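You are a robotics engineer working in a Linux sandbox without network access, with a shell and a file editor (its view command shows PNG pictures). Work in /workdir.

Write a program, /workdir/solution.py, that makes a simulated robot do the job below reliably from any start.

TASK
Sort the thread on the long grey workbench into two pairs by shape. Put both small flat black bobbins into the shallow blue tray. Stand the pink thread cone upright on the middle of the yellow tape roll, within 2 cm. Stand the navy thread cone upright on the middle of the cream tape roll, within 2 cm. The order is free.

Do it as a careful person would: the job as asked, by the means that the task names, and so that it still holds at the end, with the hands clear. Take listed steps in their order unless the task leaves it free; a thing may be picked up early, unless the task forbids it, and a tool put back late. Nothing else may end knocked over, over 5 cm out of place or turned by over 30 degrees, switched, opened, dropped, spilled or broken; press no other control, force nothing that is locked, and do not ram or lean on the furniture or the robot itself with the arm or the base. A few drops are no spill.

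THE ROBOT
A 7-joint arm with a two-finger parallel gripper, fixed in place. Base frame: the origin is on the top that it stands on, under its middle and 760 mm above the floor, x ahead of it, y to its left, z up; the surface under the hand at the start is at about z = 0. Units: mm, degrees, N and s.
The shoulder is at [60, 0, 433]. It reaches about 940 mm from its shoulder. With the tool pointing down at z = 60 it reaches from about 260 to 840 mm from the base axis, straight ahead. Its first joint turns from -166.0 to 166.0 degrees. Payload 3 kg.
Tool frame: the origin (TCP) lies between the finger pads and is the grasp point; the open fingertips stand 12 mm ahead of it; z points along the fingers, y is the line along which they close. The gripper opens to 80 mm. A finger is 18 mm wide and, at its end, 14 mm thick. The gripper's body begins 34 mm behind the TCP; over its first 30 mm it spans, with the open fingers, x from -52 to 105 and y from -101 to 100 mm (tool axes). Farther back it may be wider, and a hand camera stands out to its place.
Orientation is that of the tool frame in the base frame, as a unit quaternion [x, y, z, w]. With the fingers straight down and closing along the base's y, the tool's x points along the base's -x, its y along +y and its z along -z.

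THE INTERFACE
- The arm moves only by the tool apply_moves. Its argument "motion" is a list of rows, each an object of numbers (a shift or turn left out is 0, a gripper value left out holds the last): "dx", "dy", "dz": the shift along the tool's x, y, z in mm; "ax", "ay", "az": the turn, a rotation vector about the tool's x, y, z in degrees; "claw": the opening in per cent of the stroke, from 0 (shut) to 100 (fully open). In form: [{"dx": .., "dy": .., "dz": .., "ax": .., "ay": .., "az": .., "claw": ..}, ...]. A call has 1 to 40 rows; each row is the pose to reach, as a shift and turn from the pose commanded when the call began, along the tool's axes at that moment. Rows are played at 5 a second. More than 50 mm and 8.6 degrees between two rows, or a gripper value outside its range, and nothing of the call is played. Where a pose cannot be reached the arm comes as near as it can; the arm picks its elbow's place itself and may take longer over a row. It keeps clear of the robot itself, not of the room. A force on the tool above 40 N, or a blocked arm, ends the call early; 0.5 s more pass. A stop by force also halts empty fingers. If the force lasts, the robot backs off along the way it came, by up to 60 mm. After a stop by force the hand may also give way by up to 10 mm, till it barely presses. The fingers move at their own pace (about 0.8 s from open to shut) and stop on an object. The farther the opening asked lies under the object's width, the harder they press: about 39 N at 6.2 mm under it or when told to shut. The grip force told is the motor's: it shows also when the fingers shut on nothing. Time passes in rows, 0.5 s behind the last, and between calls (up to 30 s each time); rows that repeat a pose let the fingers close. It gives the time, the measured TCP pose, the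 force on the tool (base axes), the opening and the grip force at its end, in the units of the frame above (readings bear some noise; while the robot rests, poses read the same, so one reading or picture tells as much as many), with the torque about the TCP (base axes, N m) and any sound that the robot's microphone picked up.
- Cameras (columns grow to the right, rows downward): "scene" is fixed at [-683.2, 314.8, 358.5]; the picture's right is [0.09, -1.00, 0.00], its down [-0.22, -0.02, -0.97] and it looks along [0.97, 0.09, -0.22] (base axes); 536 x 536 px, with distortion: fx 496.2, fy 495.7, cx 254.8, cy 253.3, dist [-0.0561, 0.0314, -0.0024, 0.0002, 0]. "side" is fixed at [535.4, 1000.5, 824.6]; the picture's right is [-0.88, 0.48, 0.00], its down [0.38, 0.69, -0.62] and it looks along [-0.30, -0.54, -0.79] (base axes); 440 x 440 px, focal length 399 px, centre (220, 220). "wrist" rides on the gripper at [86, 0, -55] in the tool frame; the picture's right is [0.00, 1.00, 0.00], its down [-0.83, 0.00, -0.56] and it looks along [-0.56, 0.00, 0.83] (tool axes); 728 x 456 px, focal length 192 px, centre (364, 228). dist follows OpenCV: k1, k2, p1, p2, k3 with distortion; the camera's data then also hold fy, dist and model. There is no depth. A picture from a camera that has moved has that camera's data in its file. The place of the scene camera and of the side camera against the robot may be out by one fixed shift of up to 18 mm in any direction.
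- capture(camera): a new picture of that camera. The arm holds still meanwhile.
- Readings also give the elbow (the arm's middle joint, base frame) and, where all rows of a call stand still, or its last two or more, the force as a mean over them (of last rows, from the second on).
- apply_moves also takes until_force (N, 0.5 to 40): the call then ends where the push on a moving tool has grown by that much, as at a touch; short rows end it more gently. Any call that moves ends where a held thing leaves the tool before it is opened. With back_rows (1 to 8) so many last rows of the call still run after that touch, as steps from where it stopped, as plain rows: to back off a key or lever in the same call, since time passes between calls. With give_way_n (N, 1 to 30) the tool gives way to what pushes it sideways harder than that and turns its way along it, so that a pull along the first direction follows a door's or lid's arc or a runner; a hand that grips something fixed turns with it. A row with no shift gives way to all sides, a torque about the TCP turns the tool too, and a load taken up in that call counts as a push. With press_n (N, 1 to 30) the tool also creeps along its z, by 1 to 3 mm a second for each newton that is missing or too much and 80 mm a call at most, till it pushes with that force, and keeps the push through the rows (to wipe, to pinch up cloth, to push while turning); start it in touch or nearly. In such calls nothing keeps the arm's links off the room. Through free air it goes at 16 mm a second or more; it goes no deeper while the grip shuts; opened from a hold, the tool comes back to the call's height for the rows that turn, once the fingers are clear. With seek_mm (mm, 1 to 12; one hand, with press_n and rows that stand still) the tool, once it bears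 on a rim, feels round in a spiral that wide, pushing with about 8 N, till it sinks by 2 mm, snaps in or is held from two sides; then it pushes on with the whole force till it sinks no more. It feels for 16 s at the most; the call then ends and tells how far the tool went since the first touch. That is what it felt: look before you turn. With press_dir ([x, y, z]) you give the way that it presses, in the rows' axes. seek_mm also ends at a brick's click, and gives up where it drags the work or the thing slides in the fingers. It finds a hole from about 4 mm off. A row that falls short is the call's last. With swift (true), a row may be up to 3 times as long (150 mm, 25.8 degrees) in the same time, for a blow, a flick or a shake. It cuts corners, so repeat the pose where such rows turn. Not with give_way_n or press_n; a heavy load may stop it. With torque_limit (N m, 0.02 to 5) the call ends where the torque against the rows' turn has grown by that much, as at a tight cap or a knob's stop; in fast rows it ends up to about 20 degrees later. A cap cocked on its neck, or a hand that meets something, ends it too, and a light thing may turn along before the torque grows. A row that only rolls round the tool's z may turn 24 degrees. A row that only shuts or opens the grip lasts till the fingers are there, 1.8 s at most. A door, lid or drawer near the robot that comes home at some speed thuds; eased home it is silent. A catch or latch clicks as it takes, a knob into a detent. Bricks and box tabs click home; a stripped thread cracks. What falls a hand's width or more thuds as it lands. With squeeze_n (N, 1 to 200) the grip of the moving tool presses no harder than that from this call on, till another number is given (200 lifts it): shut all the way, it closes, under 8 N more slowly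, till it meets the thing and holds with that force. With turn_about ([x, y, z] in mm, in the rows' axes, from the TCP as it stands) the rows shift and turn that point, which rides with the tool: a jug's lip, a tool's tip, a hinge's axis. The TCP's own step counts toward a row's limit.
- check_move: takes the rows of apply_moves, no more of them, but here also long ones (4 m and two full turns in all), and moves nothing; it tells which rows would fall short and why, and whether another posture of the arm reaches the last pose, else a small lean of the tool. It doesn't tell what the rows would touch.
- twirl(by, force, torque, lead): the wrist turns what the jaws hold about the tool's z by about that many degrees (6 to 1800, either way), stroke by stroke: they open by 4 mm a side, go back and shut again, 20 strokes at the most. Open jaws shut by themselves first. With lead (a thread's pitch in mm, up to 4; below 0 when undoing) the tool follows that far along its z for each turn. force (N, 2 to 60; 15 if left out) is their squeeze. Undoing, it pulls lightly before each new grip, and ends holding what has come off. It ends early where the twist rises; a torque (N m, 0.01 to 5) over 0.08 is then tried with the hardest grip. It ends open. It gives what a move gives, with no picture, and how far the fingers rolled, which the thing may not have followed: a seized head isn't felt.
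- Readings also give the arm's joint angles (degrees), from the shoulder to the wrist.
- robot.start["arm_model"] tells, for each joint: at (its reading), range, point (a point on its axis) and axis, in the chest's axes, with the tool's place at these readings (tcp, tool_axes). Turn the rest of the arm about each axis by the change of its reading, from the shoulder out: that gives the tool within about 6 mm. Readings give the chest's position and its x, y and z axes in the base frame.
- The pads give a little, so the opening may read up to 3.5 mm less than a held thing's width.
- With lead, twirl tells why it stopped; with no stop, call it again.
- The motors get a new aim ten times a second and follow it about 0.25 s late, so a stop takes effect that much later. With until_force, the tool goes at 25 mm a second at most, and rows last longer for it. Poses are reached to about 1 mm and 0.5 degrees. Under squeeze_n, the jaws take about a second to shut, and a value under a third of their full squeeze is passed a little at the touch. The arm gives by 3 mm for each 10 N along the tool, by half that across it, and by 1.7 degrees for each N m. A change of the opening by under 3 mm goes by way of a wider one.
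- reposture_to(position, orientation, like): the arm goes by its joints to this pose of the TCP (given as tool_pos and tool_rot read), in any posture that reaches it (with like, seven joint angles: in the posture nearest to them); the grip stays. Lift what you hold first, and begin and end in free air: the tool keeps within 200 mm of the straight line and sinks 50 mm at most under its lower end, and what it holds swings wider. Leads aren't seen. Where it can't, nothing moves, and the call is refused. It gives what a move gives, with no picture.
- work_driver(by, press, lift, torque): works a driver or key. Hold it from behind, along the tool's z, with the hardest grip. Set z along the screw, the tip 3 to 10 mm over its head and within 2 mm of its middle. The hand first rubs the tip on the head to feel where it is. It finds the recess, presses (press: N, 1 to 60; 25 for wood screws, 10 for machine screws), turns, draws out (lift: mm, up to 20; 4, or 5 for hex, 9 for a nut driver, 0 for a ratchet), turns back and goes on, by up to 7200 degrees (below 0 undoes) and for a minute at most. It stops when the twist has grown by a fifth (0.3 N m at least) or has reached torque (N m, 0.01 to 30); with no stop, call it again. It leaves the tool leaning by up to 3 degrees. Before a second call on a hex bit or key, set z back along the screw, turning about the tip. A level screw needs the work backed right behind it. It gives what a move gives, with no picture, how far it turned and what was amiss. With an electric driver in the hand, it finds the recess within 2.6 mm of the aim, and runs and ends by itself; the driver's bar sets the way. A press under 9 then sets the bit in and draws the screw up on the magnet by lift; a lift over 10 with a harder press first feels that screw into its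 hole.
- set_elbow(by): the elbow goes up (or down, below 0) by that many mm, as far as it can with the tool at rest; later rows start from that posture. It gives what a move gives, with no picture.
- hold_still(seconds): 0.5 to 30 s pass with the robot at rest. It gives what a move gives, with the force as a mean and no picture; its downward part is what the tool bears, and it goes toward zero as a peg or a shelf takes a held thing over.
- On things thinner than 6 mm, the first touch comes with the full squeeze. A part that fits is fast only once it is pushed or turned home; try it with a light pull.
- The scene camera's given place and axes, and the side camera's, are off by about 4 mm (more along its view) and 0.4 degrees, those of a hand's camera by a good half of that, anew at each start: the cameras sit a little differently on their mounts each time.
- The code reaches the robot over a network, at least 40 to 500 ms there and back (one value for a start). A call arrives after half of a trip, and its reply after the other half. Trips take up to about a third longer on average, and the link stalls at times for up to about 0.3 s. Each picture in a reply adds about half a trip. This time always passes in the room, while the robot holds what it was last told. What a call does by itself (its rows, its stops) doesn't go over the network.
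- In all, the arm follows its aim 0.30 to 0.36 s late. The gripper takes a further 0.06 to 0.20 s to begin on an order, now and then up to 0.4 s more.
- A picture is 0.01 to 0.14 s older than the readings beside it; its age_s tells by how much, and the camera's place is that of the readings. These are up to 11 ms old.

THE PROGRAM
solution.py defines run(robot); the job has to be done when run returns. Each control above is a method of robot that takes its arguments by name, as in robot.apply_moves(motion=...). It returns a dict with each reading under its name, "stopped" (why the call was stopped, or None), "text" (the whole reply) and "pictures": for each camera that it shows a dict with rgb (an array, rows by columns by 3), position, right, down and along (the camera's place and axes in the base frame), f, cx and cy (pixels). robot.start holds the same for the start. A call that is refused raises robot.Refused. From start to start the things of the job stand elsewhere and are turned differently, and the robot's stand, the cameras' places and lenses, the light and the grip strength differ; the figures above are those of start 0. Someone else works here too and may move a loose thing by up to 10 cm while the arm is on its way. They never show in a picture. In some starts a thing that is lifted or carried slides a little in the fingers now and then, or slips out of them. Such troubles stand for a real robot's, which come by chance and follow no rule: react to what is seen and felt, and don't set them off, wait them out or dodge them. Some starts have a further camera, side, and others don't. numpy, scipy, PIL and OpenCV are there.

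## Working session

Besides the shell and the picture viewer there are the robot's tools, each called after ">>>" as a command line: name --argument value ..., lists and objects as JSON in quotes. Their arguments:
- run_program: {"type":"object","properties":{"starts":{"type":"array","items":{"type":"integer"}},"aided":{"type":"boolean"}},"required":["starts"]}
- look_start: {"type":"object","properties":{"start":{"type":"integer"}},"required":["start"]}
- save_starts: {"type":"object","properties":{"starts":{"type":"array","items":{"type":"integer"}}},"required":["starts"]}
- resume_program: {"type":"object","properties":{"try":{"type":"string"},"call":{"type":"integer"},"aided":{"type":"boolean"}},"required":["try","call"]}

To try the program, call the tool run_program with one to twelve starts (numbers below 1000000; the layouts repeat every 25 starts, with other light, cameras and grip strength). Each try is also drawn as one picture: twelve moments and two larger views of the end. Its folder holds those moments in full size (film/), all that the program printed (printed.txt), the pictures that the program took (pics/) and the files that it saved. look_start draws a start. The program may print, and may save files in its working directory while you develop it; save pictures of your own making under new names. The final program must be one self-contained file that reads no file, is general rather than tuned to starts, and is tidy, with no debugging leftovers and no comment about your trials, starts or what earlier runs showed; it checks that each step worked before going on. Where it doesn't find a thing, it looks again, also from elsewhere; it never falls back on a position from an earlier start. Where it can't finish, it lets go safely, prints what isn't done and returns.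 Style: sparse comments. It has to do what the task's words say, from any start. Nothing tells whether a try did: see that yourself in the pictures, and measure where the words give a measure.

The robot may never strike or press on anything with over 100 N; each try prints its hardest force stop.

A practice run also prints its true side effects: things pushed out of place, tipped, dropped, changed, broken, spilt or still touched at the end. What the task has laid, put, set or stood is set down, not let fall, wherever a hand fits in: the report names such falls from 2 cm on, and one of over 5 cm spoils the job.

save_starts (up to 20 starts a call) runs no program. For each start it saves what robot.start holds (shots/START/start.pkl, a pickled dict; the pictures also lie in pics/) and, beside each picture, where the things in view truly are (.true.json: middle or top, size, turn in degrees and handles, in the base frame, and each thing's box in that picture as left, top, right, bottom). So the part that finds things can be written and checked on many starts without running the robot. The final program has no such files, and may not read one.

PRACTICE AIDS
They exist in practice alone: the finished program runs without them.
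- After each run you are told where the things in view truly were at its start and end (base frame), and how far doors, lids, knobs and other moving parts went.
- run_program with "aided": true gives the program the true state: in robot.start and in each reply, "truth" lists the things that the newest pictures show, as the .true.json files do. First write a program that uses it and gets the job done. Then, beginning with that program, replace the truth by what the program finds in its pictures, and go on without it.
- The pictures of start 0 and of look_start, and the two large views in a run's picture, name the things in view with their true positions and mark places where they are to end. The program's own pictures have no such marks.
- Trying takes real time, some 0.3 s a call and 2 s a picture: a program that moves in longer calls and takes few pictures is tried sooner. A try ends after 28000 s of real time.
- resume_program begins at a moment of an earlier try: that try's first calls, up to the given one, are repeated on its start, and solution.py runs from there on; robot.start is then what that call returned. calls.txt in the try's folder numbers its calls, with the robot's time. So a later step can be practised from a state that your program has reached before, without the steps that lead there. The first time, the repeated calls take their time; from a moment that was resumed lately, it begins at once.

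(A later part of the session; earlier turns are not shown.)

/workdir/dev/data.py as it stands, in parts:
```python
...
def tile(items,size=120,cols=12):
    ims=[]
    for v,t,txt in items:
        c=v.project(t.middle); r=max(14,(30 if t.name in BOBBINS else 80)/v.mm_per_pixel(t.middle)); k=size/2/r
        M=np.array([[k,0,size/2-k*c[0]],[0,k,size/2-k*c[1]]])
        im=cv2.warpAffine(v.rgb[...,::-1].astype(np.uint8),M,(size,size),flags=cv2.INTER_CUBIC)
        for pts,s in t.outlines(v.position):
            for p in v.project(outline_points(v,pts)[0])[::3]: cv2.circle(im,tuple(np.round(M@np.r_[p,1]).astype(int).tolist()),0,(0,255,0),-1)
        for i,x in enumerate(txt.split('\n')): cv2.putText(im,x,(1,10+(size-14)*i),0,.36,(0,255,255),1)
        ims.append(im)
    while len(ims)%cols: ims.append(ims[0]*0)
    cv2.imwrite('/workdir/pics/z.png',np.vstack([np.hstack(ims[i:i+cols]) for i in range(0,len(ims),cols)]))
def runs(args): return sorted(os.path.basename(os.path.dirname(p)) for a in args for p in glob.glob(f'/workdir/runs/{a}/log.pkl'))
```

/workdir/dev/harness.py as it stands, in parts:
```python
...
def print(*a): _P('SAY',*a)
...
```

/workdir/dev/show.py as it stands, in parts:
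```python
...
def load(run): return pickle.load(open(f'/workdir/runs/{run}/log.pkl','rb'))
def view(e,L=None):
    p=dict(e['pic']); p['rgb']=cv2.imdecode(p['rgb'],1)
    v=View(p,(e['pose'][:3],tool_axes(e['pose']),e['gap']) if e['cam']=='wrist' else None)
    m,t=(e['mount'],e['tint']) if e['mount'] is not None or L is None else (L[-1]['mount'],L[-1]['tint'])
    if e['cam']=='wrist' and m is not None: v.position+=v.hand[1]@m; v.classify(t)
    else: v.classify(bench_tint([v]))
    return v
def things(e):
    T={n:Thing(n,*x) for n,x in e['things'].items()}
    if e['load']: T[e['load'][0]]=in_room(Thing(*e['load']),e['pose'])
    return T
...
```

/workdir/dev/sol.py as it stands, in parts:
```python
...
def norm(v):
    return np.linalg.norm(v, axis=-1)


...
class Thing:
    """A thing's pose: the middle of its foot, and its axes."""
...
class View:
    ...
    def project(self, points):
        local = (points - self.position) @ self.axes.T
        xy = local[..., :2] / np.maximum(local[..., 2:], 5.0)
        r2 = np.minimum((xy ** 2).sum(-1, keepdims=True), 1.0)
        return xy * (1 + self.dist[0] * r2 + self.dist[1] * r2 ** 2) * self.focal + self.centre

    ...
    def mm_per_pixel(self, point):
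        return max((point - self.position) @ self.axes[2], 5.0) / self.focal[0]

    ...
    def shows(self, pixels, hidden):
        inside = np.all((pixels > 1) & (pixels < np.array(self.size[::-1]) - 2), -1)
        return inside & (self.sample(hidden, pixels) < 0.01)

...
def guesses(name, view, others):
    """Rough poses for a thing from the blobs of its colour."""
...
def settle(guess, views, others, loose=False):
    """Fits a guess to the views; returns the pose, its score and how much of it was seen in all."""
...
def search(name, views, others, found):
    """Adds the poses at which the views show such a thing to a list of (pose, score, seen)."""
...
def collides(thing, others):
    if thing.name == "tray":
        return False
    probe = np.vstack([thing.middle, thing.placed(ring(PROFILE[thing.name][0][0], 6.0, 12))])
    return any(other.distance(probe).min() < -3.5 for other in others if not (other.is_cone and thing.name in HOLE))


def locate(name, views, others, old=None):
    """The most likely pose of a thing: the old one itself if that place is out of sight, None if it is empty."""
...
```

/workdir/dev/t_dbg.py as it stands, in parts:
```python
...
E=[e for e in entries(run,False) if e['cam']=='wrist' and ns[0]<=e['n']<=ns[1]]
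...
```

>>> run_program --starts '[47,48,49,51,52,53,57,58]' --aided true

```text
start 47: the program ran to its end; ended at 1322 s after 600 calls; force stops 0; side effects: none; picture: runs/022_start47/film.png
truly, at the start (base frame, mm): full bobbin middle [672.0, 63.0, 5.0], turned -21.0 degrees; bobbin tray top [567.0, -220.0, 2.0], turned -17.0 degrees; full bobbin middle [255.0, -57.0, 5.0], turned -7.0 degrees; pink thread cone middle [681.0, 142.0, 55.0], turned -102.0 degrees; yellow tape roll middle [929.0, -84.0, 7.0], turned 89.0 degrees; navy thread cone middle [316.0, -198.0, 55.0], turned 141.0 degrees; masking tape roll middle [173.0, -215.0, 23.0], turned -64.0 degrees; bobbin tray middle [567.0, -220.0, 8.0], turned -17.0 degrees; thread spool middle [590.0, -50.0, 22.0], turned 180.0 degrees
truly, at the end (base frame, mm): full bobbin middle [567.0, -193.0, 14.0], turned -19.0 degrees; bobbin tray top [565.0, -220.0, 2.0], turned -17.0 degrees; full bobbin middle [569.0, -211.0, 14.0], turned -102.0 degrees; pink thread cone middle [932.0, -84.0, 68.0], turned -159.0 degrees; yellow tape roll middle [931.0, -84.0, 7.0], turned 89.0 degrees; navy thread cone middle [173.0, -215.0, 99.0], turned 86.0 degrees; masking tape roll middle [173.0, -215.0, 23.0], turned -64.0 degrees; thread spool middle [590.0, -50.0, 22.0], turned 180.0 degrees; bobbin tray middle [565.0, -220.0, 8.0], turned -17.0 degrees

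start 48: the program ran to its end; ended at 300 s after 177 calls; force stops 0; side effects: none; picture: runs/022_start48/film.png
truly, at the start (base frame, mm): full bobbin middle [620.0, 416.0, 5.0], turned -176.0 degrees; bobbin tray top [684.0, 94.0, 2.0], turned -135.0 degrees; full bobbin middle [427.0, 214.0, 5.0], turned 56.0 degrees; pink thread cone middle [565.0, 340.0, 55.0], turned -168.0 degrees; yellow tape roll middle [745.0, 360.0, 7.0], turned 129.0 degrees; navy thread cone middle [347.0, 179.0, 55.0], turned -134.0 degrees; masking tape roll middle [366.0, -15.0, 23.0], turned 160.0 degrees; thread spool middle [578.0, 200.0, 22.0], turned -135.0 degrees
truly, at the end (base frame, mm): full bobbin middle [687.0, 121.0, 9.0], turned 110.0 degrees; bobbin tray top [684.0, 94.0, 2.0], turned -135.0 degrees; full bobbin middle [657.0, 95.0, 14.0], turned 47.0 degrees; pink thread cone middle [785.0, 384.0, 68.0], turned -175.0 degrees; yellow tape roll middle [784.0, 383.0, 7.0], turned 131.0 degrees; navy thread cone middle [366.0, -15.0, 99.0], turned -166.0 degrees; masking tape roll middle [366.0, -15.0, 23.0], turned 160.0 degrees; bobbin tray middle [684.0, 94.0, 8.0], turned -135.0 degrees; thread spool middle [578.0, 200.0, 22.0], turned -135.0 degrees

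start 49: the program ran to its end; ended at 574 s after 314 calls; force stops 0; side effects: none; picture: runs/022_start49/film.png
truly, at the start (base frame, mm): full bobbin middle [479.0, 313.0, 5.0], turned -126.0 degrees; bobbin tray top [513.0, 211.0, 2.0], turned -52.0 degrees; full bobbin middle [347.0, 165.0, 5.0], turned 119.0 degrees; pink thread cone middle [453.0, 443.0, 55.0], turned -69.0 degrees; yellow tape roll middle [680.0, 491.0, 7.0], turned -9.0 degrees; navy thread cone middle [303.0, 285.0, 55.0], turned 160.0 degrees; masking tape roll middle [397.0, 38.0, 23.0], turned 20.0 degrees; thread spool middle [438.0, 297.0, 22.0], turned -135.0 degrees; bobbin tray middle [513.0, 211.0, 8.0], turned -52.0 degrees
truly, at the end (base frame, mm): full bobbin middle [521.0, 220.0, 15.0], turned 177.0 degrees; bobbin tray top [513.0, 211.0, 2.0], turned -52.0 degrees; full bobbin middle [504.0, 219.0, 9.0], turned 64.0 degrees; pink thread cone middle [660.0, 487.0, 69.0], turned -68.0 degrees; yellow tape roll middle [680.0, 491.0, 7.0], turned -9.0 degrees; navy thread cone middle [396.0, 38.0, 99.0], turned 120.0 degrees; masking tape roll middle [397.0, 38.0, 23.0], turned 20.0 degrees; thread spool middle [438.0, 297.0, 22.0], turned -135.0 degrees; bobbin tray middle [513.0, 211.0, 8.0], turned -52.0 degrees

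start 51: the program ran to its end; ended at 362 s after 217 calls; force stops 0; side effects: none; picture: runs/022_start51/film.png
truly, at the start (base frame, mm): full bobbin middle [379.0, 110.0, 5.0], turned -82.0 degrees; bobbin tray top [414.0, 551.0, 2.0], turned 43.0 degrees; full bobbin middle [571.0, 361.0, 5.0], turned 99.0 degrees; pink thread cone middle [588.0, 250.0, 55.0], turned -89.0 degrees; yellow tape roll middle [281.0, 397.0, 7.0], turned 47.0 degrees; navy thread cone middle [632.0, 609.0, 55.0], turned 3.0 degrees; masking tape roll middle [667.0, 428.0, 23.0], turned -99.0 degrees; thread spool middle [464.0, 322.0, 22.0], turned 45.0 degrees
truly, at the end (base frame, mm): full bobbin middle [423.0, 538.0, 9.0], turned 59.0 degrees; bobbin tray top [411.0, 548.0, 2.0], turned 43.0 degrees; full bobbin middle [402.0, 559.0, 9.0], turned 160.0 degrees; pink thread cone middle [282.0, 395.0, 68.0], turned -52.0 degrees; yellow tape roll middle [281.0, 397.0, 7.0], turned 47.0 degrees; navy thread cone middle [667.0, 428.0, 99.0], turned -38.0 degrees; masking tape roll middle [667.0, 428.0, 23.0], turned -99.0 degrees; thread spool middle [464.0, 322.0, 22.0], turned 45.0 degrees; bobbin tray middle [411.0, 548.0, 8.0], turned 43.0 degrees

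start 52: the program ran to its end; ended at 403 s after 235 calls; force stops 0; side effects: none; picture: runs/022_start52/film.png
truly, at the start (base frame, mm): full bobbin middle [325.0, 35.0, 5.0], turned 39.0 degrees; bobbin tray top [432.0, 422.0, 2.0], turned 31.0 degrees; full bobbin middle [557.0, 446.0, 5.0], turned 75.0 degrees; pink thread cone middle [526.0, 223.0, 55.0], turned 173.0 degrees; yellow tape roll middle [307.0, 187.0, 7.0], turned 6.0 degrees; navy thread cone middle [649.0, 369.0, 55.0], turned -100.0 degrees; masking tape roll middle [610.0, 688.0, 23.0], turned 121.0 degrees; thread spool middle [521.0, 379.0, 22.0], turned 45.0 degrees; bobbin tray middle [432.0, 422.0, 8.0], turned 31.0 degrees
truly, at the end (base frame, mm): full bobbin middle [412.0, 399.0, 9.0], turned -173.0 degrees; bobbin tray top [432.0, 422.0, 2.0], turned 31.0 degrees; full bobbin middle [435.0, 406.0, 9.0], turned 151.0 degrees; pink thread cone middle [308.0, 187.0, 68.0], turned 96.0 degrees; yellow tape roll middle [307.0, 187.0, 7.0], turned 6.0 degrees; navy thread cone middle [610.0, 688.0, 99.0], turned 121.0 degrees; masking tape roll middle [610.0, 688.0, 23.0], turned 121.0 degrees; thread spool middle [521.0, 379.0, 22.0], turned 45.0 degrees; bobbin tray middle [432.0, 422.0, 8.0], turned 31.0 degrees

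start 53: the program ran to its end; ended at 790 s after 410 calls; force stops 0; side effects: none; picture: runs/022_start53/film.png
truly, at the start (base frame, mm): full bobbin middle [321.0, -11.0, 5.0], turned 9.0 degrees; bobbin tray top [507.0, 236.0, 2.0], turned -3.0 degrees; full bobbin middle [483.0, 171.0, 5.0], turned 96.0 degrees; pink thread cone middle [621.0, 58.0, 55.0], turned 107.0 degrees; yellow tape roll middle [111.0, 299.0, 7.0], turned -48.0 degrees; navy thread cone middle [929.0, 6.0, 55.0], turned -124.0 degrees; masking tape roll middle [665.0, 274.0, 23.0], turned -166.0 degrees; bobbin tray middle [507.0, 236.0, 8.0], turned -3.0 degrees
truly, at the end (base frame, mm): full bobbin middle [490.0, 228.0, 9.0], turned 91.0 degrees; bobbin tray top [507.0, 236.0, 2.0], turned -3.0 degrees; full bobbin middle [530.0, 199.0, 21.0], turned 110.0 degrees; pink thread cone middle [112.0, 300.0, 68.0], turned -130.0 degrees; yellow tape roll middle [111.0, 299.0, 7.0], turned -48.0 degrees; navy thread cone middle [665.0, 274.0, 99.0], turned -108.0 degrees; masking tape roll middle [665.0, 274.0, 23.0], turned -166.0 degrees; thread spool middle [524.0, 100.0, 22.0], turned 0.0 degrees; bobbin tray middle [507.0, 236.0, 8.0], turned -3.0 degrees

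start 57: the program ran to its end; ended at 334 s after 215 calls; force stops 0; side effects: none; picture: runs/022_start57/film.png
truly, at the start (base frame, mm): full bobbin middle [251.0, 399.0, 5.0], turned 57.0 degrees; bobbin tray top [469.0, 190.0, 2.0], turned 144.0 degrees; full bobbin middle [681.0, 412.0, 5.0], turned 157.0 degrees; pink thread cone middle [339.0, 102.0, 55.0], turned -130.0 degrees; yellow tape roll middle [344.0, 351.0, 7.0], turned 131.0 degrees; navy thread cone middle [592.0, 282.0, 55.0], turned 89.0 degrees; masking tape roll middle [552.0, 655.0, 23.0], turned -30.0 degrees; thread spool middle [420.0, 279.0, 22.0], turned 45.0 degrees
truly, at the end (base frame, mm): full bobbin middle [435.0, 198.0, 9.0], turned 87.0 degrees; bobbin tray top [469.0, 190.0, 2.0], turned 144.0 degrees; full bobbin middle [476.0, 202.0, 9.0], turned 155.0 degrees; pink thread cone middle [346.0, 383.0, 68.0], turned -86.0 degrees; yellow tape roll middle [346.0, 382.0, 7.0], turned 128.0 degrees; navy thread cone middle [552.0, 656.0, 99.0], turned 118.0 degrees; masking tape roll middle [553.0, 656.0, 23.0], turned -30.0 degrees; thread spool middle [420.0, 279.0, 22.0], turned 45.0 degrees; bobbin tray middle [469.0, 190.0, 8.0], turned 144.0 degrees

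start 58: the program ran to its end; ended at 433 s after 253 calls; force stops 0; side effects: none; picture: runs/022_start58/film.png
truly, at the start (base frame, mm): full bobbin middle [580.0, 20.0, 5.0], turned 116.0 degrees; bobbin tray top [399.0, -54.0, 2.0], turned -139.0 degrees; full bobbin middle [280.0, 206.0, 5.0], turned -82.0 degrees; pink thread cone middle [785.0, 138.0, 55.0], turned 40.0 degrees; yellow tape roll middle [826.0, -85.0, 7.0], turned -6.0 degrees; navy thread cone middle [249.0, 296.0, 55.0], turned 91.0 degrees; masking tape roll middle [494.0, 82.0, 23.0], turned -63.0 degrees; bobbin tray middle [399.0, -54.0, 8.0], turned -139.0 degrees; thread spool middle [500.0, 274.0, 22.0], turned 180.0 degrees
truly, at the end (base frame, mm): full bobbin middle [452.0, -43.0, 21.0], turned 74.0 degrees; bobbin tray top [399.0, -54.0, 2.0], turned -139.0 degrees; full bobbin middle [280.0, 206.0, 5.0], turned -82.0 degrees; pink thread cone middle [694.0, 130.0, 55.0], turned -8.0 degrees; yellow tape roll middle [826.0, -85.0, 7.0], turned -6.0 degrees; navy thread cone middle [248.0, 296.0, 55.0], turned 90.0 degrees; masking tape roll middle [494.0, 82.0, 23.0], turned -63.0 degrees; thread spool middle [500.0, 274.0, 22.0], turned 180.0 degrees; bobbin tray middle [399.0, -54.0, 8.0], turned -139.0 degrees
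```

```bash
cd /workdir/dev && for s in 47; do echo == $s; cut -c1-200 /workdir/runs/022_start$s/out.txt | grep -v 'let_go\|reposture\|mount' | head -60; done
```

```text
== 47
[22 37s] survey cr 1.4 | pi 0.7 | na 1.1 | tr 1.0 | sp 0.2 | fi 1.6 | se 0.2 | ye 2.2 missing [] open 4
[26 48s] approach first bobbin tray [255.5 -58.3  15.8  15.    0.  -28. ] roll 32 clear 22.0 [ 21   2 -32 172 -21  34  -6]
[27 48s]   look z151  firs[255 -57   5] e[-0.   0.4] 
[29 52s]   look z94  firs[255 -57   5] e[-0.   0.4] 
[31 56s]   look z45  firs[255 -57   5] e[0.2 0.5] 
[33 60s] pick True [256.3 -55.   16.3  15.   -0.  -28. ] 19.8
[35 65s] STOP stopped in row 20: the held thing left the tool; the commanded pose is now the measured on [468.8, -107.8, 60.1] [-0.1, 0.5, 0.6] 0.1
[35 65s] SAY Looking again: stopped in row 20: the held thing left the tool; the commanded pose is now the measured one
[52 91s] survey ye 0.7 | cr 0.9 | pi 0.4 | na 0.8 | tr 0.3 | sp 0.5 | fi 3.2 | se 0.6 missing [] open 4
[55 100s] approach first bobbin tray [411.7 -76.9  13.    0.    0.    0. ] roll 12 clear 47.0 [ 11  12 -16 161  27   8 -32]
[56 100s]   look z148  firs[413 -75   5] e[ 0.1 -1.2] T90 
[58 104s]   look z97  firs[413 -75   5] e[ 0.  -1.2] T90 
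[60 108s]   look z42  firs[417 -75   5] e[ 3.9 -0.6] T90 
[63 113s] pick True [416.8 -74.6  12.6   0.2  -0.2   0.2] 10.1
[65 118s] carry [ 570.5 -206.8   16.6   75.    -0.2    0.2] roll 97 10.1 [-22  45   0 120   2  16 -98]
[66 118s]   look z44  tray[ 565 -220    8] e[-1.7  0.3] 
[68 123s]   sink True dz -0.2
[69 123s]   look z16  tray[ 566 -220    8] e[-1.3  0.1] 
[74 130s]   look z201 GONE firs[ 571 -207    9] tilt0.3 e[1.9 3.5] T90 
[74 130s] SAY Looking again: the first bobbin is not seen in its place
[121 232s] survey ye 0.7 | cr 0.8 | pi 0.4 | na 0.5 | tr 0.7 | sp 0.3 | se 0.3 missing ['first bobbin'] open 4
[124 243s] approach pink cone yellow roll [680.6 141.9  86.3  52.5   0.   37.5] roll 40 clear 66.5 [ -18   44   34  114   68    5 -116]
[125 243s]   look z150  pink[680 142  55] e[-0.7 -0.2] 
[127 248s]   look z86  pink[680 142  55] e[-0.9 -0.2] 
[128 250s] pick True [680.1 140.9  85.6  52.5   0.1  37.3] 44.5
[130 256s] SAY inject drop pink cone 37
[132 259s] SAY Looking again: injected
[181 366s] survey ye 1.6 | cr 0.7 | pi 0.3 | na 0.5 | tr 0.8 | sp 0.3 | se 0.5 missing ['first bobbin'] open 4
[185 379s] approach second bobbin tray [671.7  62.5  13.    7.5   0.    0. ] roll 2 clear 47.0 [ 14  36  -8 112  10  32  -8]
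[186 379s]   look z150  seco[672  63   5] e[ 0.2 -0.4] 
[188 383s]   look z96  seco[672  63   5] e[ 0.4 -0.3] 
[190 387s]   look z43  seco[673  63   5] e[ 0.7 -0. ] 
[192 391s] pick True [672.   63.3  13.    7.6   0.4   0.1] 19.9
[194 397s] SAY inject drop second bobbin 40
[196 400s] SAY Looking again: injected
[246 507s] survey ye 1.2 | cr 0.7 | pi 0.5 | na 0.7 | tr 0.8 | sp 0.5 | fi 1.0 missing ['second bobbin'] open 4
[250 522s] approach first bobbin tray [ 631.7 -127.7   13.   -22.5    0.     0. ] roll -10 clear 31.0 [  6  34 -17 118  20  30  -3]
[251 522s]   look z150  firs[ 632 -128    5] e[ 0.8 -1. ] T180 
[253 525s]   look z96  firs[ 632 -128    5] e[ 1.1 -0.9] T180 
[255 529s]   look z42  firs[ 632 -128    5] e[ 1.1 -0.7] T180 
[258 535s] pick True [ 632.2 -127.7   12.4  -22.8    0.1    0.1] 19.9
[260 540s] carry [ 569.  -207.6   16.4 -105.     0.1    0.1] roll -83 19.8 [  7  50 -24 116  49  24  50]
[261 540s]   look z44  tray[ 564 -221    8] e[-0.9 -0.8] 
[263 543s]   sink False dz 21.6
[264 543s]   look z38  tray[ 564 -221    8] e[-0.7 -0.9] 
[269 550s]   look z199 GONE firs[ 569 -208   31] tilt0.3 e[-0.4  3.5] T90 
[269 550s] SAY Looking again: the first bobbin is not seen in its place
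[310 661s] survey ye 1.3 | cr 0.8 | pi 0.7 | na 0.6 | tr 0.7 | sp 0.9 missing ['first bobbin', 'second bobbin'] open 4
[313 676s] approach pink cone yellow roll [867.3 -34.2  86.3   0.    0.   37.5] roll 2 clear 61.4 [  8  62  -9  78  50   5 -42]
[314 676s]   look z151  pink[867 -35  55] e[-0.6 -0.5] 
[316 678s]   look z139  pink[867 -34  55] e[-0.9 -0.3] 
[318 682s]   look z86  pink[867 -34  55] e[-0.8 -0.3] 
[319 684s] pick True [867.2 -34.   85.7  -0.   -0.1  37.6] 44.1
[321 687s] carry [928.4 -82.8  99.7  -7.5  -0.1  37.6] roll -2 44.1 [  8  84 -24  46  41  18 -16]
[322 687s]   look z119  yell[929 -85   7] e[-0.  -0.9] held pink[928 -83  90] tilt1.6 e[-1.1 -0.1] gap 44.1 miss [-2.6  1.6 21.2] true [0. 1.]
[324 692s]   sink True dz 1.0
[325 692s]   look z99  yell[930 -85   7] e[0.2 0.2] held pink[931 -84  70] tilt1.5 e[-1.5 -0.3] gap 44.1 miss [-0.1  0.3  1.3] true [3. 1.]
[328 696s]   alone True pink[931 -84  70] tilt1.7 e[-1.4 -0.4]
[332 701s]   look z200  pink[931 -85  70] tilt1.7 e[-1.2 -0.5] 
[334 706s] approach navy cone cream roll [ 316.3 -198.5   84.5  -37.5    0.   -22.5] roll 0 clear 66.7 [ 21  21 -52 152  29  41 -21]
```

```bash
cd /workdir/dev && for s in 49 58; do echo == $s; cut -c1-230 /workdir/runs/022_start$s/out.txt | grep -v 'let_go\|reposture\|mount\| look z.*  [a-z]' | head -50; done
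```

```text
== 49
[22 35s] survey cr 1.0 | pi 0.6 | na 0.6 | tr 1.6 | sp 0.6 | fi 1.1 | se 1.4 | ye 1.7 missing [] open 4
[26 46s] approach first bobbin tray [347.3 164.2  14.4  75.    0.  -10. ] roll 45 clear 38.2 [ 37   9  -7 162 -19  17 -26]
[33 58s] pick True [348.3 164.4  13.9  75.    0.3 -10.2] 21.0
[35 61s] SAY inject drop first bobbin 49
[37 64s] SAY Looking again: injected
[53 88s] survey ye 1.2 | cr 1.1 | pi 0.5 | na 0.5 | tr 1.7 | sp 0.5 | fi 0.7 | se 1.4 missing [] open 3
[55 102s] approach pink cone yellow roll [453.5 443.   80.9  45.    0.    7.5] roll -3 clear 82.1 [ 44  33   4 122  -8  18  10]
[59 109s] pick True [453.7 442.   81.1  44.9  -0.1   7.4] 45.0
[61 113s] SAY inject drop pink cone 23
[63 116s] SAY Looking again: injected
[104 179s] survey cr 0.9 | pink[665 491  55] e[4.6 4.1] | na 0.7 | tr 1.6 | sp 0.7 | fi 0.6 | se 1.1 missing ['yellow roll'] open 3
[108 189s] approach second bobbin tray [479.5 312.1  13.   30.    0.    0. ] roll -7 clear 12.8 [ 62  28 -22 131  25  25 -11]
[113 197s]   look z43 HIDDEN seco[480 312   5] e[ 0.8 -0.9] 
[115 202s] pick True [480.5 312.1  13.5  29.8  -0.1   0.2] 19.5
[117 206s] SAY inject drop second bobbin 39
[119 209s] SAY Looking again: injected
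[163 295s] survey cr 1.0 | pi 2.3 | na 0.5 | tr 1.7 | sp 0.5 | fi 1.5 | se 4.4 missing ['yellow roll'] open 2
[166 302s] approach navy cone cream roll [303.5 285.1  78.5  52.5  -0.    0. ] roll 3 clear 83.6 [ 60  12  -8 159  12   9 -11]
[170 311s] pick True [303.4 283.9  79.   52.7   0.1  -0.1] 46.7
[172 314s] STOP stopped in row 12: the held thing left the tool; the commanded pose is now the measured on [333.4, 205.8, 144.5] [-0.4, -0.2, 0.8] 0.1
[172 314s] SAY Looking again: stopped in row 12: the held thing left the tool; the commanded pose is now the measured one
[214 386s] survey cr 0.8 | pi 2.4 | na 0.4 | tr 1.8 | sp 0.7 | fi 0.8 | se 3.0 missing ['yellow roll'] open 2
[217 393s] approach navy cone cream roll [308.9 271.4  78.5  45.    0.   -0. ] roll -2 clear 89.5 [ 69  13 -16 159  25  10 -15]
[221 402s] pick True [309.1 271.2  78.5  45.    0.    0.3] 45.2
[223 406s] carry [396.9  37.6 123.5   7.5   0.    0.3] roll 1 42.2 [ 38  13 -21 163  40   6 -30]
[226 411s]   sink True dz -1.5
[230 416s]   alone True navy[397  38  98] tilt0.4 e[ 0.7 -0.4]
[274 490s] survey cr 0.9 | pi 2.5 | na 0.3 | tr 1.8 | sp 0.7 | fi 1.1 | se 2.0 missing ['yellow roll'] open 1
[314 574s] survey cr 0.9 | pi 2.5 | na 0.5 | tr 2.0 | sp 0.7 | fi 1.1 | se 4.0 missing ['yellow roll'] open 1
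[314 574s] SAY Not done: the pink cone is not seen upright on the yellow roll.
[314 574s] real 813 cpu 119
== 58
[14 21s] survey ye 2.3 | cr 1.6 | pi 1.0 | na 1.2 | tr 1.9 | sp 0.9 | fi 1.8 | se 0.8 missing [] open 4
[17 29s] approach first bobbin tray [582.1  20.1  14.4   0.    0.  -10. ] roll -2 clear 32.7 [  1  28   1 124   0  38   2]
[24 41s] pick True [580.7  19.5  14.1  -0.5   0.1 -10.1] 19.7
[26 44s] SAY inject drop first bobbin 48
[28 48s] SAY Looking again: injected
[85 160s] survey ye 2.6 | cr 1.8 | pi 1.4 | na 1.2 | tr 2.0 | sp 1.3 | se 1.0 missing ['first bobbin'] open 4
[88 172s] approach pink cone yellow roll [786.2 138.8  80.9   7.5   0.    7.5] roll -3 clear 112.4 [ 38  60 -36  82  43  44 -19]
[93 180s] pick True [784.9 138.1  80.5   7.7  -0.3   7.7] 47.4
[95 184s] SAY inject drop pink cone 55
[97 187s] SAY Looking again: injected
[134 255s] survey ye 2.5 | cr 1.9 | pink[807  51  24] tilt94.8 e[1.9 1.1] T95 | na 1.1 | tr 2.1 | sp 1.2 | se 1.3 | firs[434 -49   9] e[-18.   -5.8] missing [] open 3
[137 266s] approach pink cone None [802.8  79.6  21.7  98.2  -0.  -34.8] roll 92 clear 27.6 [ 41  72 -45  68  10  56 -84]
[143 276s] pick True [800.4  78.3  20.9  98.7   0.2 -35. ] 44.5
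[145 279s] STOP stopped in row 10: the held thing left the tool; the commanded pose is now the measured on [778.9, 79.6, 103.8] [0.3, -0.2, 0.8] 0.0
[145 279s] SAY Looking again: stopped in row 10: the held thing left the tool; the commanded pose is now the measured one
[190 368s] survey ye 2.4 | cr 1.7 | pink[808  47  24] tilt94.8 e[2.7 1.2] T95 | na 1.0 | tr 2.2 | sp 1.0 | se 0.7 | firs[434 -49   9] e[-18.4  -5.7] missing [] open 3
[193 378s] approach pink cone None [803.5  75.7  21.7  98.3   0.  -34.8] roll 93 clear 27.6 [ 39  70 -41  69   6  55 -83]
[199 389s] pick True [800.9  74.7  21.5  98.4   0.3 -34.8] 44.6
[201 394s] carry [690.3 120.1  83.4  60.    0.4  60. ] roll 49 43.8 [ -12   49   15  107   99   41 -154]
[203 398s]   sink False dz 7.1
[209 409s] approach navy cone cream roll [250.  296.1  78.5  60.    0.   -0. ] roll 3 clear 51.9 [  20   33   48  138  124  -30 -126]
[215 417s] pick True [249.6 295.4  78.   59.7  -0.1   0.1] 47.9
[217 420s] STOP stopped in row 11: the held thing left the tool; the commanded pose is now the measured on [304.4, 274.6, 143.3] [-0.1, -0.3, -0.1] 0.2
[217 420s] SAY Looking again: stopped in row 11: the held thing left the tool; the commanded pose is now the measured one
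[222 426s] check would fall short: row 2, 3, 4, 5, 6, 7, 8, 9, 10, 11, 12 (row 2: joint 5, 6 at its end (1 is at the shoulder); short by 10.0 mm and 2.0 degrees; another posture of the arm reaches the last pose)
[223 426s] check would fall short: row 2, 3, 4, 5, 6, 7, 8 (row 2: joint 5, 6 at its end (1 is at the shoulder); short by 25.0 mm and 3.0 degrees; another posture of the arm reaches the last pose)
[223 426s] SAY Looking again: no place to look from can be reached
[224 426s] check would fall short: row 2, 3, 4, 5, 6, 7, 8, 9, 10, 11, 12 (row 2: joint 5, 6 at its end (1 is at the shoulder); short by 10.0 mm and 2.0 degrees; another posture of the arm reaches the last pose)
[225 426s] check would fall short: row 2, 3, 4, 5, 6, 7, 8 (row 2: joint 5, 6 at its end (1 is at the shoulder); short by 25.0 mm and 3.0 degrees; another posture of the arm reaches the last pose)
[225 426s] SAY Looking again: no place to look from can be reached
[226 426s] check would fall short: row 2, 3, 4, 5, 6, 7, 8, 9, 10, 11, 12 (row 2: joint 5, 6 at its end (1 is at the shoulder); short by 10.0 mm and 2.0 degrees; another posture of the arm reaches the last pose)
[227 426s] check would fall short: row 2, 3, 4, 5, 6, 7, 8 (row 2: joint 5, 6 at its end (1 is at the shoulder); short by 25.0 mm and 3.0 degrees; another posture of the arm reaches the last pose)
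[227 426s] SAY Looking again: no place to look from can be reached
[228 426s] check would fall short: row 2, 3, 4, 5, 6, 7, 8, 9, 10, 11, 12 (row 2: joint 5, 6 at its end (1 is at the shoulder); short by 10.0 mm and 2.0 degrees; another posture of the arm reaches the last pose)
[229 426s] check would fall short: row 2, 3, 4, 5, 6, 7, 8 (row 2: joint 5, 6 at its end (1 is at the shoulder); short by 25.0 mm and 3.0 degrees; another posture of the arm reaches the last pose)
[229 426s] SAY Looking again: no place to look from can be reached
[230 426s] check would fall short: row 2, 3, 4, 5, 6, 7, 8, 9, 10, 11, 12 (row 2: joint 5, 6 at its end (1 is at the shoulder); short by 10.0 mm and 2.0 degrees; another posture of the arm reaches the last pose)
[231 426s] check would fall short: row 2, 3, 4, 5, 6, 7, 8 (row 2: joint 5, 6 at its end (1 is at the shoulder); short by 25.0 mm and 3.0 degrees; another posture of the arm reaches the last pose)
[231 426s] SAY Looking again: no place to look from can be reached
[232 426s] check would fall short: row 2, 3, 4, 5, 6, 7, 8, 9, 10, 11, 12 (row 2: joint 5, 6 at its end (1 is at the shoulder); short by 10.0 mm and 2.0 degrees; another posture of the arm reaches the last pose)
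[233 426s] check would fall short: row 2, 3, 4, 5, 6, 7, 8 (row 2: joint 5, 6 at its end (1 is at the shoulder); short by 25.0 mm and 3.0 degrees; another posture of the arm reaches the last pose)
[233 426s] SAY Looking again: no place to look from can be reached
[234 426s] check would fall short: row 2, 3, 4, 5, 6, 7, 8, 9, 10, 11, 12 (row 2: joint 5, 6 at its end (1 is at the shoulder); short by 10.0 mm and 2.0 degrees; another posture of the arm reaches the last pose)
[235 426s] check would fall short: row 2, 3, 4, 5, 6, 7, 8 (row 2: joint 5, 6 at its end (1 is at the shoulder); short by 25.0 mm and 3.0 degrees; another posture of the arm reaches the last pose)
[235 426s] SAY Looking again: no place to look from can be reached
[236 426s] check would fall short: row 2, 3, 4, 5, 6, 7, 8, 9, 10, 11, 12 (row 2: joint 5, 6 at its end (1 is at the shoulder); short by 10.0 mm and 2.0 degrees; another posture of the arm reaches the last pose)
[237 426s] check would fall short: row 2, 3, 4, 5, 6, 7, 8 (row 2: joint 5, 6 at its end (1 is at the shoulder); short by 25.0 mm and 3.0 degrees; another posture of the arm reaches the last pose)
[237 426s] SAY Looking again: no place to look from can be reached
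[238 426s] check would fall short: row 2, 3, 4, 5, 6, 7, 8, 9, 10, 11, 12 (row 2: joint 5, 6 at its end (1 is at the shoulder); short by 10.0 mm and 2.0 degrees; another posture of the arm reaches the last pose)
[239 426s] check would fall short: row 2, 3, 4, 5, 6, 7, 8 (row 2: joint 5, 6 at its end (1 is at the shoulder); short by 25.0 mm and 3.0 degrees; another posture of the arm reaches the last pose)
```

```bash
cd /workdir/dev && export OMP_NUM_THREADS=1 && cat show.py && for s in 48 51 52 53 57; do echo == $s; grep 'SAY\|survey\|False' /workdir/runs/022_start$s/out.txt | grep -v injected | cut -c1-200 ; done; cat > t_odd.py <<'E'
from data import *
items=[]
for run in runs(sys.argv[1:]):
    L=load(run); seen=[]
    for e in L:
        if e['cam']!='wrist' or e['mount'] is None: continue
        for t in e['truth']:
            if t['name']=='full bobbin' and (10<t.get('tilt',0)<170 or t['centre'][2]>12):
                c=np.array(t['centre'],float)
                if norm(c-e['pose'][:3])<15: continue
                key=np.r_[e['pose'],c*8]
                if any(np.abs(key-s).max()<40 for s in seen): continue
                seen.append(key); v=view(e)
                if not v.shows(v.project(c)[None],v.robot_mask)[0] or v.mm_per_pixel(c)>2.2: continue
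                items.append((v,c,'%s,%d\nT%d z%d'%(run[9:],e['n'],t.get('tilt',0),c[2])))
print(len(items)); items=items[::max(1,len(items)//48)][:60]
ims=[];size=130
for v,p,txt in items:
    c=v.project(p); r=max(10,26/v.mm_per_pixel(p)); k=size/2/r
    im=cv2.warpAffine(np.clip(v.rgb[...,::-1]*1.3,0,255).astype(np.uint8),np.array([[k,0,size/2-k*c[0]],[0,k,size/2-k*c[1]]]),(size,size),flags=cv2.INTER_CUBIC)
    for i,x in enumerate(txt.split('\n')): cv2.putText(im,x,(1,10+(size-14)*i),0,.36,(0,255,255),1)
    ims.append(im)
while len(ims)%12: ims.append(ims[0]*0)
cv2.imwrite('/workdir/pics/z.png',np.vstack([np.hstack(ims[i:i+12]) for i in range(0,len(ims),12)]))
E
python3 t_odd.py '022*'
```

```text
import sys,pickle
from sol import *
np.set_printoptions(precision=1,suppress=True,linewidth=200)
def load(run): return pickle.load(open(f'/workdir/runs/{run}/log.pkl','rb'))
def view(e,L=None):
    p=dict(e['pic']); p['rgb']=cv2.imdecode(p['rgb'],1)
    v=View(p,(e['pose'][:3],tool_axes(e['pose']),e['gap']) if e['cam']=='wrist' else None)
    m,t=(e['mount'],e['tint']) if e['mount'] is not None or L is None else (L[-1]['mount'],L[-1]['tint'])
    if e['cam']=='wrist' and m is not None: v.position+=v.hand[1]@m; v.classify(t)
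    else: v.classify(bench_tint([v]))
    return v
def things(e):
    T={n:Thing(n,*x) for n,x in e['things'].items()}
    if e['load']: T[e['load'][0]]=in_room(Thing(*e['load']),e['pose'])
    return T
def draw(v,T,k=2,crop=None):
    im=cv2.resize(v.rgb[...,::-1].astype(np.uint8),None,fx=k,fy=k,interpolation=cv2.INTER_CUBIC)
    for t in T:
        if (t.middle-v.position)@v.axes[2]<20: continue
        for pts,s in t.outlines(v.position):
            for p in v.project(outline_points(v,pts)[0]): cv2.circle(im,tuple(np.round((p+.5)*k-.5).astype(int).tolist()),1,(0,255,0) if s>0 else (0,0,255),-1)
    return im if crop is None else im[crop[1]*k:crop[3]*k,crop[0]*k:crop[2]*k]
if __name__=='__main__':
    L=load(sys.argv[1]); ns=list(map(int,sys.argv[2].split(','))); k=int(sys.argv[3]) if len(sys.argv)>3 else 1
    crop=tuple(map(int,sys.argv[4].split(','))) if len(sys.argv)>4 else None
    ims=[]
    for i,e in enumerate(L):
        if e['n'] in ns:
            nx=dict(L[min(i+1,len(L)-1)]); nx['pose']=e['pose']
            same=(nx['load'] is None)==(e['load'] is None)
            print(e['n'],e['stack'],e['pose']); ims.append(draw(view(e,L),things(nx if same else e).values(),k,crop))
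    w=max(1,1500//ims[0].shape[1])
    while len(ims)%w and len(ims)>w: ims.append(ims[0]*0)
    cv2.imwrite('/workdir/pics/z.png',np.vstack([np.hstack(ims[i:i+w]) for i in range(0,len(ims),w)]))
== 48
[14 23s] survey ye 1.2 | cr 2.8 | pi 1.1 | na 2.2 | tr 3.0 | sp 1.3 | fi 1.2 | se 1.8 missing [] open 4
[23 49s] SAY inject drop pink cone 70
[39 71s] survey ye 1.7 | cr 2.8 | pi 1.9 | na 1.5 | tr 3.4 | sp 2.3 | fi 1.2 | se 2.5 missing [] open 4
[80 135s] SAY Looking again: stopped in row 12: the held thing left the tool; the commanded pose is now the measured one
[95 156s] survey ye 1.0 | cr 2.6 | pi 1.0 | na 1.1 | tr 3.5 | sp 2.5 | fi 0.9 | se 2.4 missing [] open 3
[128 212s] SAY inject drop first bobbin 51
[146 240s] survey ye 1.0 | cr 1.3 | pi 1.0 | na 3.0 | tr 3.5 | sp 2.4 | fi 1.7 | se 2.4 missing [] open 1
[158 264s] SAY inject drop second bobbin 33
[177 299s] survey ye 1.0 | cr 1.3 | pi 1.2 | na 2.8 | tr 2.6 | sp 2.1 | fi 3.8 | se 3.1 missing [] open 0
[177 299s] SAY Done: both bobbins lie in the tray and both cones stand on their rolls.
== 51
[14 20s] survey ye 0.5 | cr 0.7 | pi 0.3 | na 1.1 | tr 0.8 | sp 0.9 | fi 0.9 | se 0.7 missing [] open 4
[26 43s] SAY inject drop first bobbin 40
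[44 69s] survey ye 0.4 | cr 0.9 | pi 0.6 | na 1.0 | tr 0.8 | sp 0.9 | fi 1.4 | se 0.9 missing [] open 4
[77 128s] SAY inject drop second bobbin 52
[95 154s] survey ye 0.4 | cr 0.7 | pi 0.6 | na 1.0 | tr 1.0 | sp 0.9 | fi 1.1 | se 1.3 missing [] open 3
[127 215s] SAY inject drop pink cone 6
[143 241s] survey ye 0.4 | cr 0.9 | pi 1.1 | na 1.0 | tr 2.3 | sp 0.8 | fi 1.1 | se 0.5 missing [] open 1
[152 256s] SAY inject drop navy cone 23
[167 282s] survey ye 0.4 | cr 1.1 | pi 1.0 | navy[684 253  24] tilt94.8 e[ 0.5 -0.5] T95 | tr 2.0 | sp 0.8 | fi 0.9 | se 0.6 missing [] open 1
[217 362s] survey ye 0.4 | cr 0.5 | pi 1.2 | na 0.6 | tr 2.4 | sp 0.8 | fi 1.0 | se 0.7 missing [] open 0
[217 362s] SAY Done: both bobbins lie in the tray and both cones stand on their rolls.
== 52
[14 19s] survey ye 1.6 | cr 2.6 | pi 2.3 | na 1.3 | tr 3.3 | sp 1.8 | fi 2.9 | se 2.8 missing [] open 4
[26 45s] SAY Looking again: the first bobbin is no longer where it was
[39 66s] survey ye 1.4 | cr 2.4 | pi 1.9 | na 1.0 | tr 3.2 | sp 2.1 | fi 1.9 | se 2.7 missing [] open 4
[51 94s] SAY inject drop first bobbin 26
[69 122s] survey ye 1.6 | cr 2.4 | pi 2.1 | na 1.0 | tr 3.3 | sp 2.1 | fi 1.9 | se 2.7 missing [] open 3
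[79 140s] SAY inject drop pink cone 45
[95 161s] survey ye 1.4 | cr 2.2 | pink[424 247  24] tilt94.8 e[-0.7  2.3] T95 | na 1.3 | tr 3.3 | sp 2.3 | fi 2.0 | se 2.8 missing [] open 3
[140 240s] SAY inject drop navy cone 52
[155 263s] survey ye 0.6 | cr 2.2 | pi 2.0 | navy[646 578  24] tilt94.8 e[0.6 1.2] T95 | tr 3.5 | sp 2.1 | fi 2.0 | se 2.8 missing [] open 2
[167 285s] SAY inject drop second bobbin 53
[185 314s] survey ye 0.6 | cr 1.9 | pi 2.1 | navy[645 578  24] tilt94.8 e[0.4 1.3] T95 | tr 3.8 | sp 2.1 | fi 2.6 | se 2.2 missing [] open 1
[235 403s] survey ye 0.6 | cr 0.5 | pi 2.2 | na 1.8 | tr 3.7 | sp 2.3 | fi 2.7 | se 2.3 missing [] open 0
[235 403s] SAY Done: both bobbins lie in the tray and both cones stand on their rolls.
== 53
[14 20s] survey ye 1.4 | cr 0.9 | pi 0.4 | na 1.1 | tr 0.7 | sp 0.5 | fi 1.4 | se 1.1 missing [] open 4
[36 59s] SAY inject drop first bobbin 35
[81 146s] survey ye 1.4 | cr 0.7 | pi 0.3 | na 0.7 | tr 1.9 | sp 0.5 | se 0.7 missing ['first bobbin'] open 4
[94 177s] SAY inject drop second bobbin 30
[139 265s] survey ye 1.4 | cr 0.9 | pi 0.4 | na 0.7 | tr 2.4 | sp 0.6 | fi 1.2 missing ['second bobbin'] open 3
[149 293s] SAY inject drop pink cone 47
[194 376s] survey ye 1.5 | cr 0.6 | pink[225 243  24] tilt94.8 e[-0.   0.4] T95 | na 1.2 | tr 1.2 | sp 0.8 | fi 1.2 missing ['second bobbin'] open 3
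[242 477s] SAY inject drop navy cone 42
[283 556s] survey ye 1.1 | cr 0.5 | pi 0.7 | navy[752 189  24] tilt94.8 e[-1.1  1.9] T95 | tr 1.6 | sp 0.9 | fi 1.1 missing ['second bobbin'] open 2
[367 706s] survey ye 1.1 | cr 0.3 | pi 0.4 | na 0.7 | tr 1.7 | sp 1.0 | fi 1.0 missing ['second bobbin'] open 1
[410 790s] survey ye 1.1 | cr 0.3 | pi 0.5 | na 0.7 | tr 1.9 | sp 1.0 | fi 1.0 missing ['second bobbin'] open 1
[410 790s] SAY Not done: the second bobbin is not seen in the tray.
== 57
[14 24s] survey ye 0.7 | cr 2.0 | pi 0.9 | na 0.6 | tr 1.2 | sp 0.1 | fi 1.9 | se 0.9 missing [] open 4
[36 70s] SAY inject drop first bobbin 34
[54 101s] survey ye 0.5 | cr 1.8 | pi 0.7 | na 0.7 | tr 2.1 | sp 0.3 | fi 0.7 | se 0.7 missing [] open 3
[66 127s] SAY inject drop second bobbin 38
[84 152s] survey ye 0.5 | cr 2.0 | pi 0.6 | na 0.4 | tr 1.4 | sp 0.4 | fi 0.5 | se 0.4 missing [] open 3
[95 172s] SAY inject drop pink cone 36
[111 192s] survey ye 0.9 | cr 1.9 | pi 1.4 | na 0.5 | tr 1.7 | sp 0.4 | fi 0.6 | se 0.4 missing [] open 3
[143 238s] SAY Looking again: stopped in row 12: the held thing left the tool; the commanded pose is now the measured one
[158 257s] survey ye 0.5 | cr 1.8 | pi 0.2 | na 0.8 | tr 1.5 | sp 0.4 | fi 0.4 | se 0.5 missing [] open 2
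[215 334s] survey ye 0.5 | cr 0.7 | pi 0.9 | na 1.0 | tr 2.4 | sp 0.6 | fi 0.6 | se 0.3 missing [] open 0
[215 334s] SAY Done: both bobbins lie in the tray and both cones stand on their rolls.
101
```

View /workdir/pics/z.png

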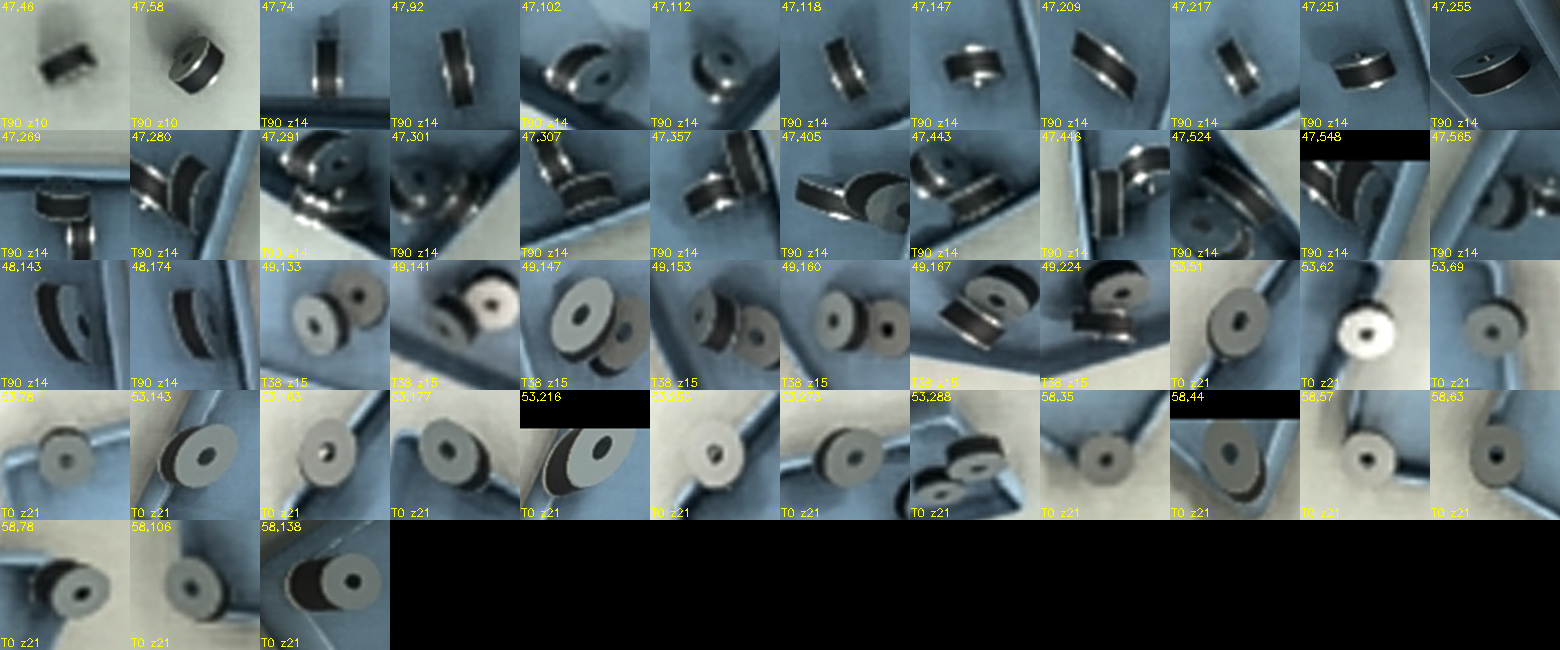

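```bash
cd /workdir/dev && export OMP_NUM_THREADS=1 && cat t_dbg.py; cat > t_b.py <<'E'
from data import *
L=load('022_start49'); E=[e for e in L if 63<e['n']<80 and e['cam']=='wrist']; print([e['n'] for e in E])
V=[view(e) for e in E]; T=things(E[0]); print([(t['name'],t.get('centre'),t.get('tilt')) for t in E[0]['truth'] if 'pink' in t['name'] or 'yellow' in t['name']])
for vs in (V[:2],V):
  for n in ('pink cone','yellow roll','pink cone'):
    old=T.pop(n,None); t=locate(n,vs,list(T.values()),old)
    print(n,None if t is None else (t.foot,t.tilt), None if old is None else settle(old,vs,list(T.values()))[1:], None if old is None else settle(old,vs,list(T.values()))[0].foot)
    if t is not None: T[n]=t
E
python3 t_b.py; python3 show.py 022_start49 69,72,75,78 1
```

```text
from data import *
run=sys.argv[1]; ns=list(map(int,sys.argv[2].split('-')))
E=[e for e in entries(run,False) if e['cam']=='wrist' and ns[0]<=e['n']<=ns[1]]
V=[view(e) for e in E]; T=things(E[0]); items=[]
for n in sys.argv[3:]:
    n=[k for k in COLOURED+BOBBINS if k.startswith(n)][0]
    o=apart_from(T,n); f=[settle(T[n],V,o)] if n in T else []; search(n,V,o,f)
    for t,sc,seen in f[:1]+sorted(f[1:],key=lambda x:-x[1])[:5]:
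        ms=[match(t,v,v.hidden(t,o)) for v in V]
        print(n,t.middle,'tilt %.0f sc %.2f seen %.2f'%(t.tilt,sc,seen),' '.join('%.2f/%.2f'%m for m in ms))
        items+=[(v,t,'%.2f/%.2f\n%d,%d'%(*m,*t.middle[:2])) for v,m in zip(V,ms)]
print([e['n'] for e in E]); tile(items)
[68, 71, 74, 77]
[('pink thread cone', [660.0, 487.0, 69.0], 0), ('yellow tape roll', [680.0, 491.0, 7.0], 0)]
pink cone None None None
yellow roll (array([679.9, 489.8,   0. ]), np.float64(0.0)) (0.0, np.float64(0.0)) [679.9 489.8   0. ]
pink cone None None None
pink cone None None None
yellow roll None (np.float64(0.2999122334875358), np.float64(2.0)) [679.3 489.9   0. ]
pink cone (array([664.6, 491.1,   0. ]), np.float64(8.537736462515939e-07)) None None
78 ['run', 'run', 'run', 'survey', 'sightings'] [598.4 263.6 319.5  10.9   0.2  -9.8]
```

```bash
cd /workdir/dev && export OMP_NUM_THREADS=1 && cat >> t_b.py <<'E'
T=things(E[0]); o=list(T.values()); f=[]; search('pink cone',V,o,f)
for t,sc,seen in f: print(t.foot,t.tilt,sc,seen,collides(t,o))
items=[]
for v in V:
    for g in guesses('pink cone',v,o):
        if g.tilt<45: t,sc,seen=settle(g,[v],o); print('g',g.foot,t.foot,sc,seen); items.append((v,t,'%.2f'%sc))
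t,sc,seen=settle(Thing('pink cone',[660,487,14]),V,o); print(t.foot,sc,seen)
items+=[(v,t,'true') for v in V]
tile(items,240,6)
E
python3 t_b.py
```

```text
[68, 71, 74, 77]
[('pink thread cone', [660.0, 487.0, 69.0], 0), ('yellow tape roll', [680.0, 491.0, 7.0], 0)]
pink cone None None None
yellow roll (array([679.9, 489.8,   0. ]), np.float64(0.0)) (0.0, np.float64(0.0)) [679.9 489.8   0. ]
pink cone None None None
pink cone None None None
yellow roll None (np.float64(0.2999122334875358), np.float64(2.0)) [679.3 489.9   0. ]
pink cone (array([664.6, 491.1,   0. ]), np.float64(8.537736462515939e-07)) None None
[664.6 491.1   0. ] 8.537736462515939e-07 0.9339575574418167 2.0 True
g [280.8 720.4   0. ] [284.7 719.7   0. ] 0.00639769434928894 1.0
g [237.5 633.1   0. ] [241.5 626.8   0. ] 0.11898821592330933 1.0
g [110.9 505.4   0. ] [107.1 497.    0. ] 0.14073440432548523 1.0
g [668.6 495.7   0. ] [667.8 491.    0. ] 0.9675160050392151 1.0
g [679.9 489.8  14. ] [660.3 485.6  14. ] 0.929320216178894 1.0
g [307.8 707.    0. ] [303.6 703.7   0. ] 0.30854493379592896 1.0
g [668.  500.1   0. ] [665.5 496.8   0. ] 0.9877206683158875 1.0
g [679.9 489.8  14. ] [659.8 485.6  14. ] 0.9374655485153198 1.0
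g [342.2 661.5   0. ] [346.  661.5   0. ] 0.15539902448654175 0.77849245133196
g [395.5 726.2   0. ] [397.1 734.1   0. ] 0.0458865761756897 0.7346613707861344
g [442.7 640.6   0. ] [439.  639.8   0. ] 0.27314701676368713 1.0
[659.8 485.5  14. ] 0.9312398753422643 2.0
```

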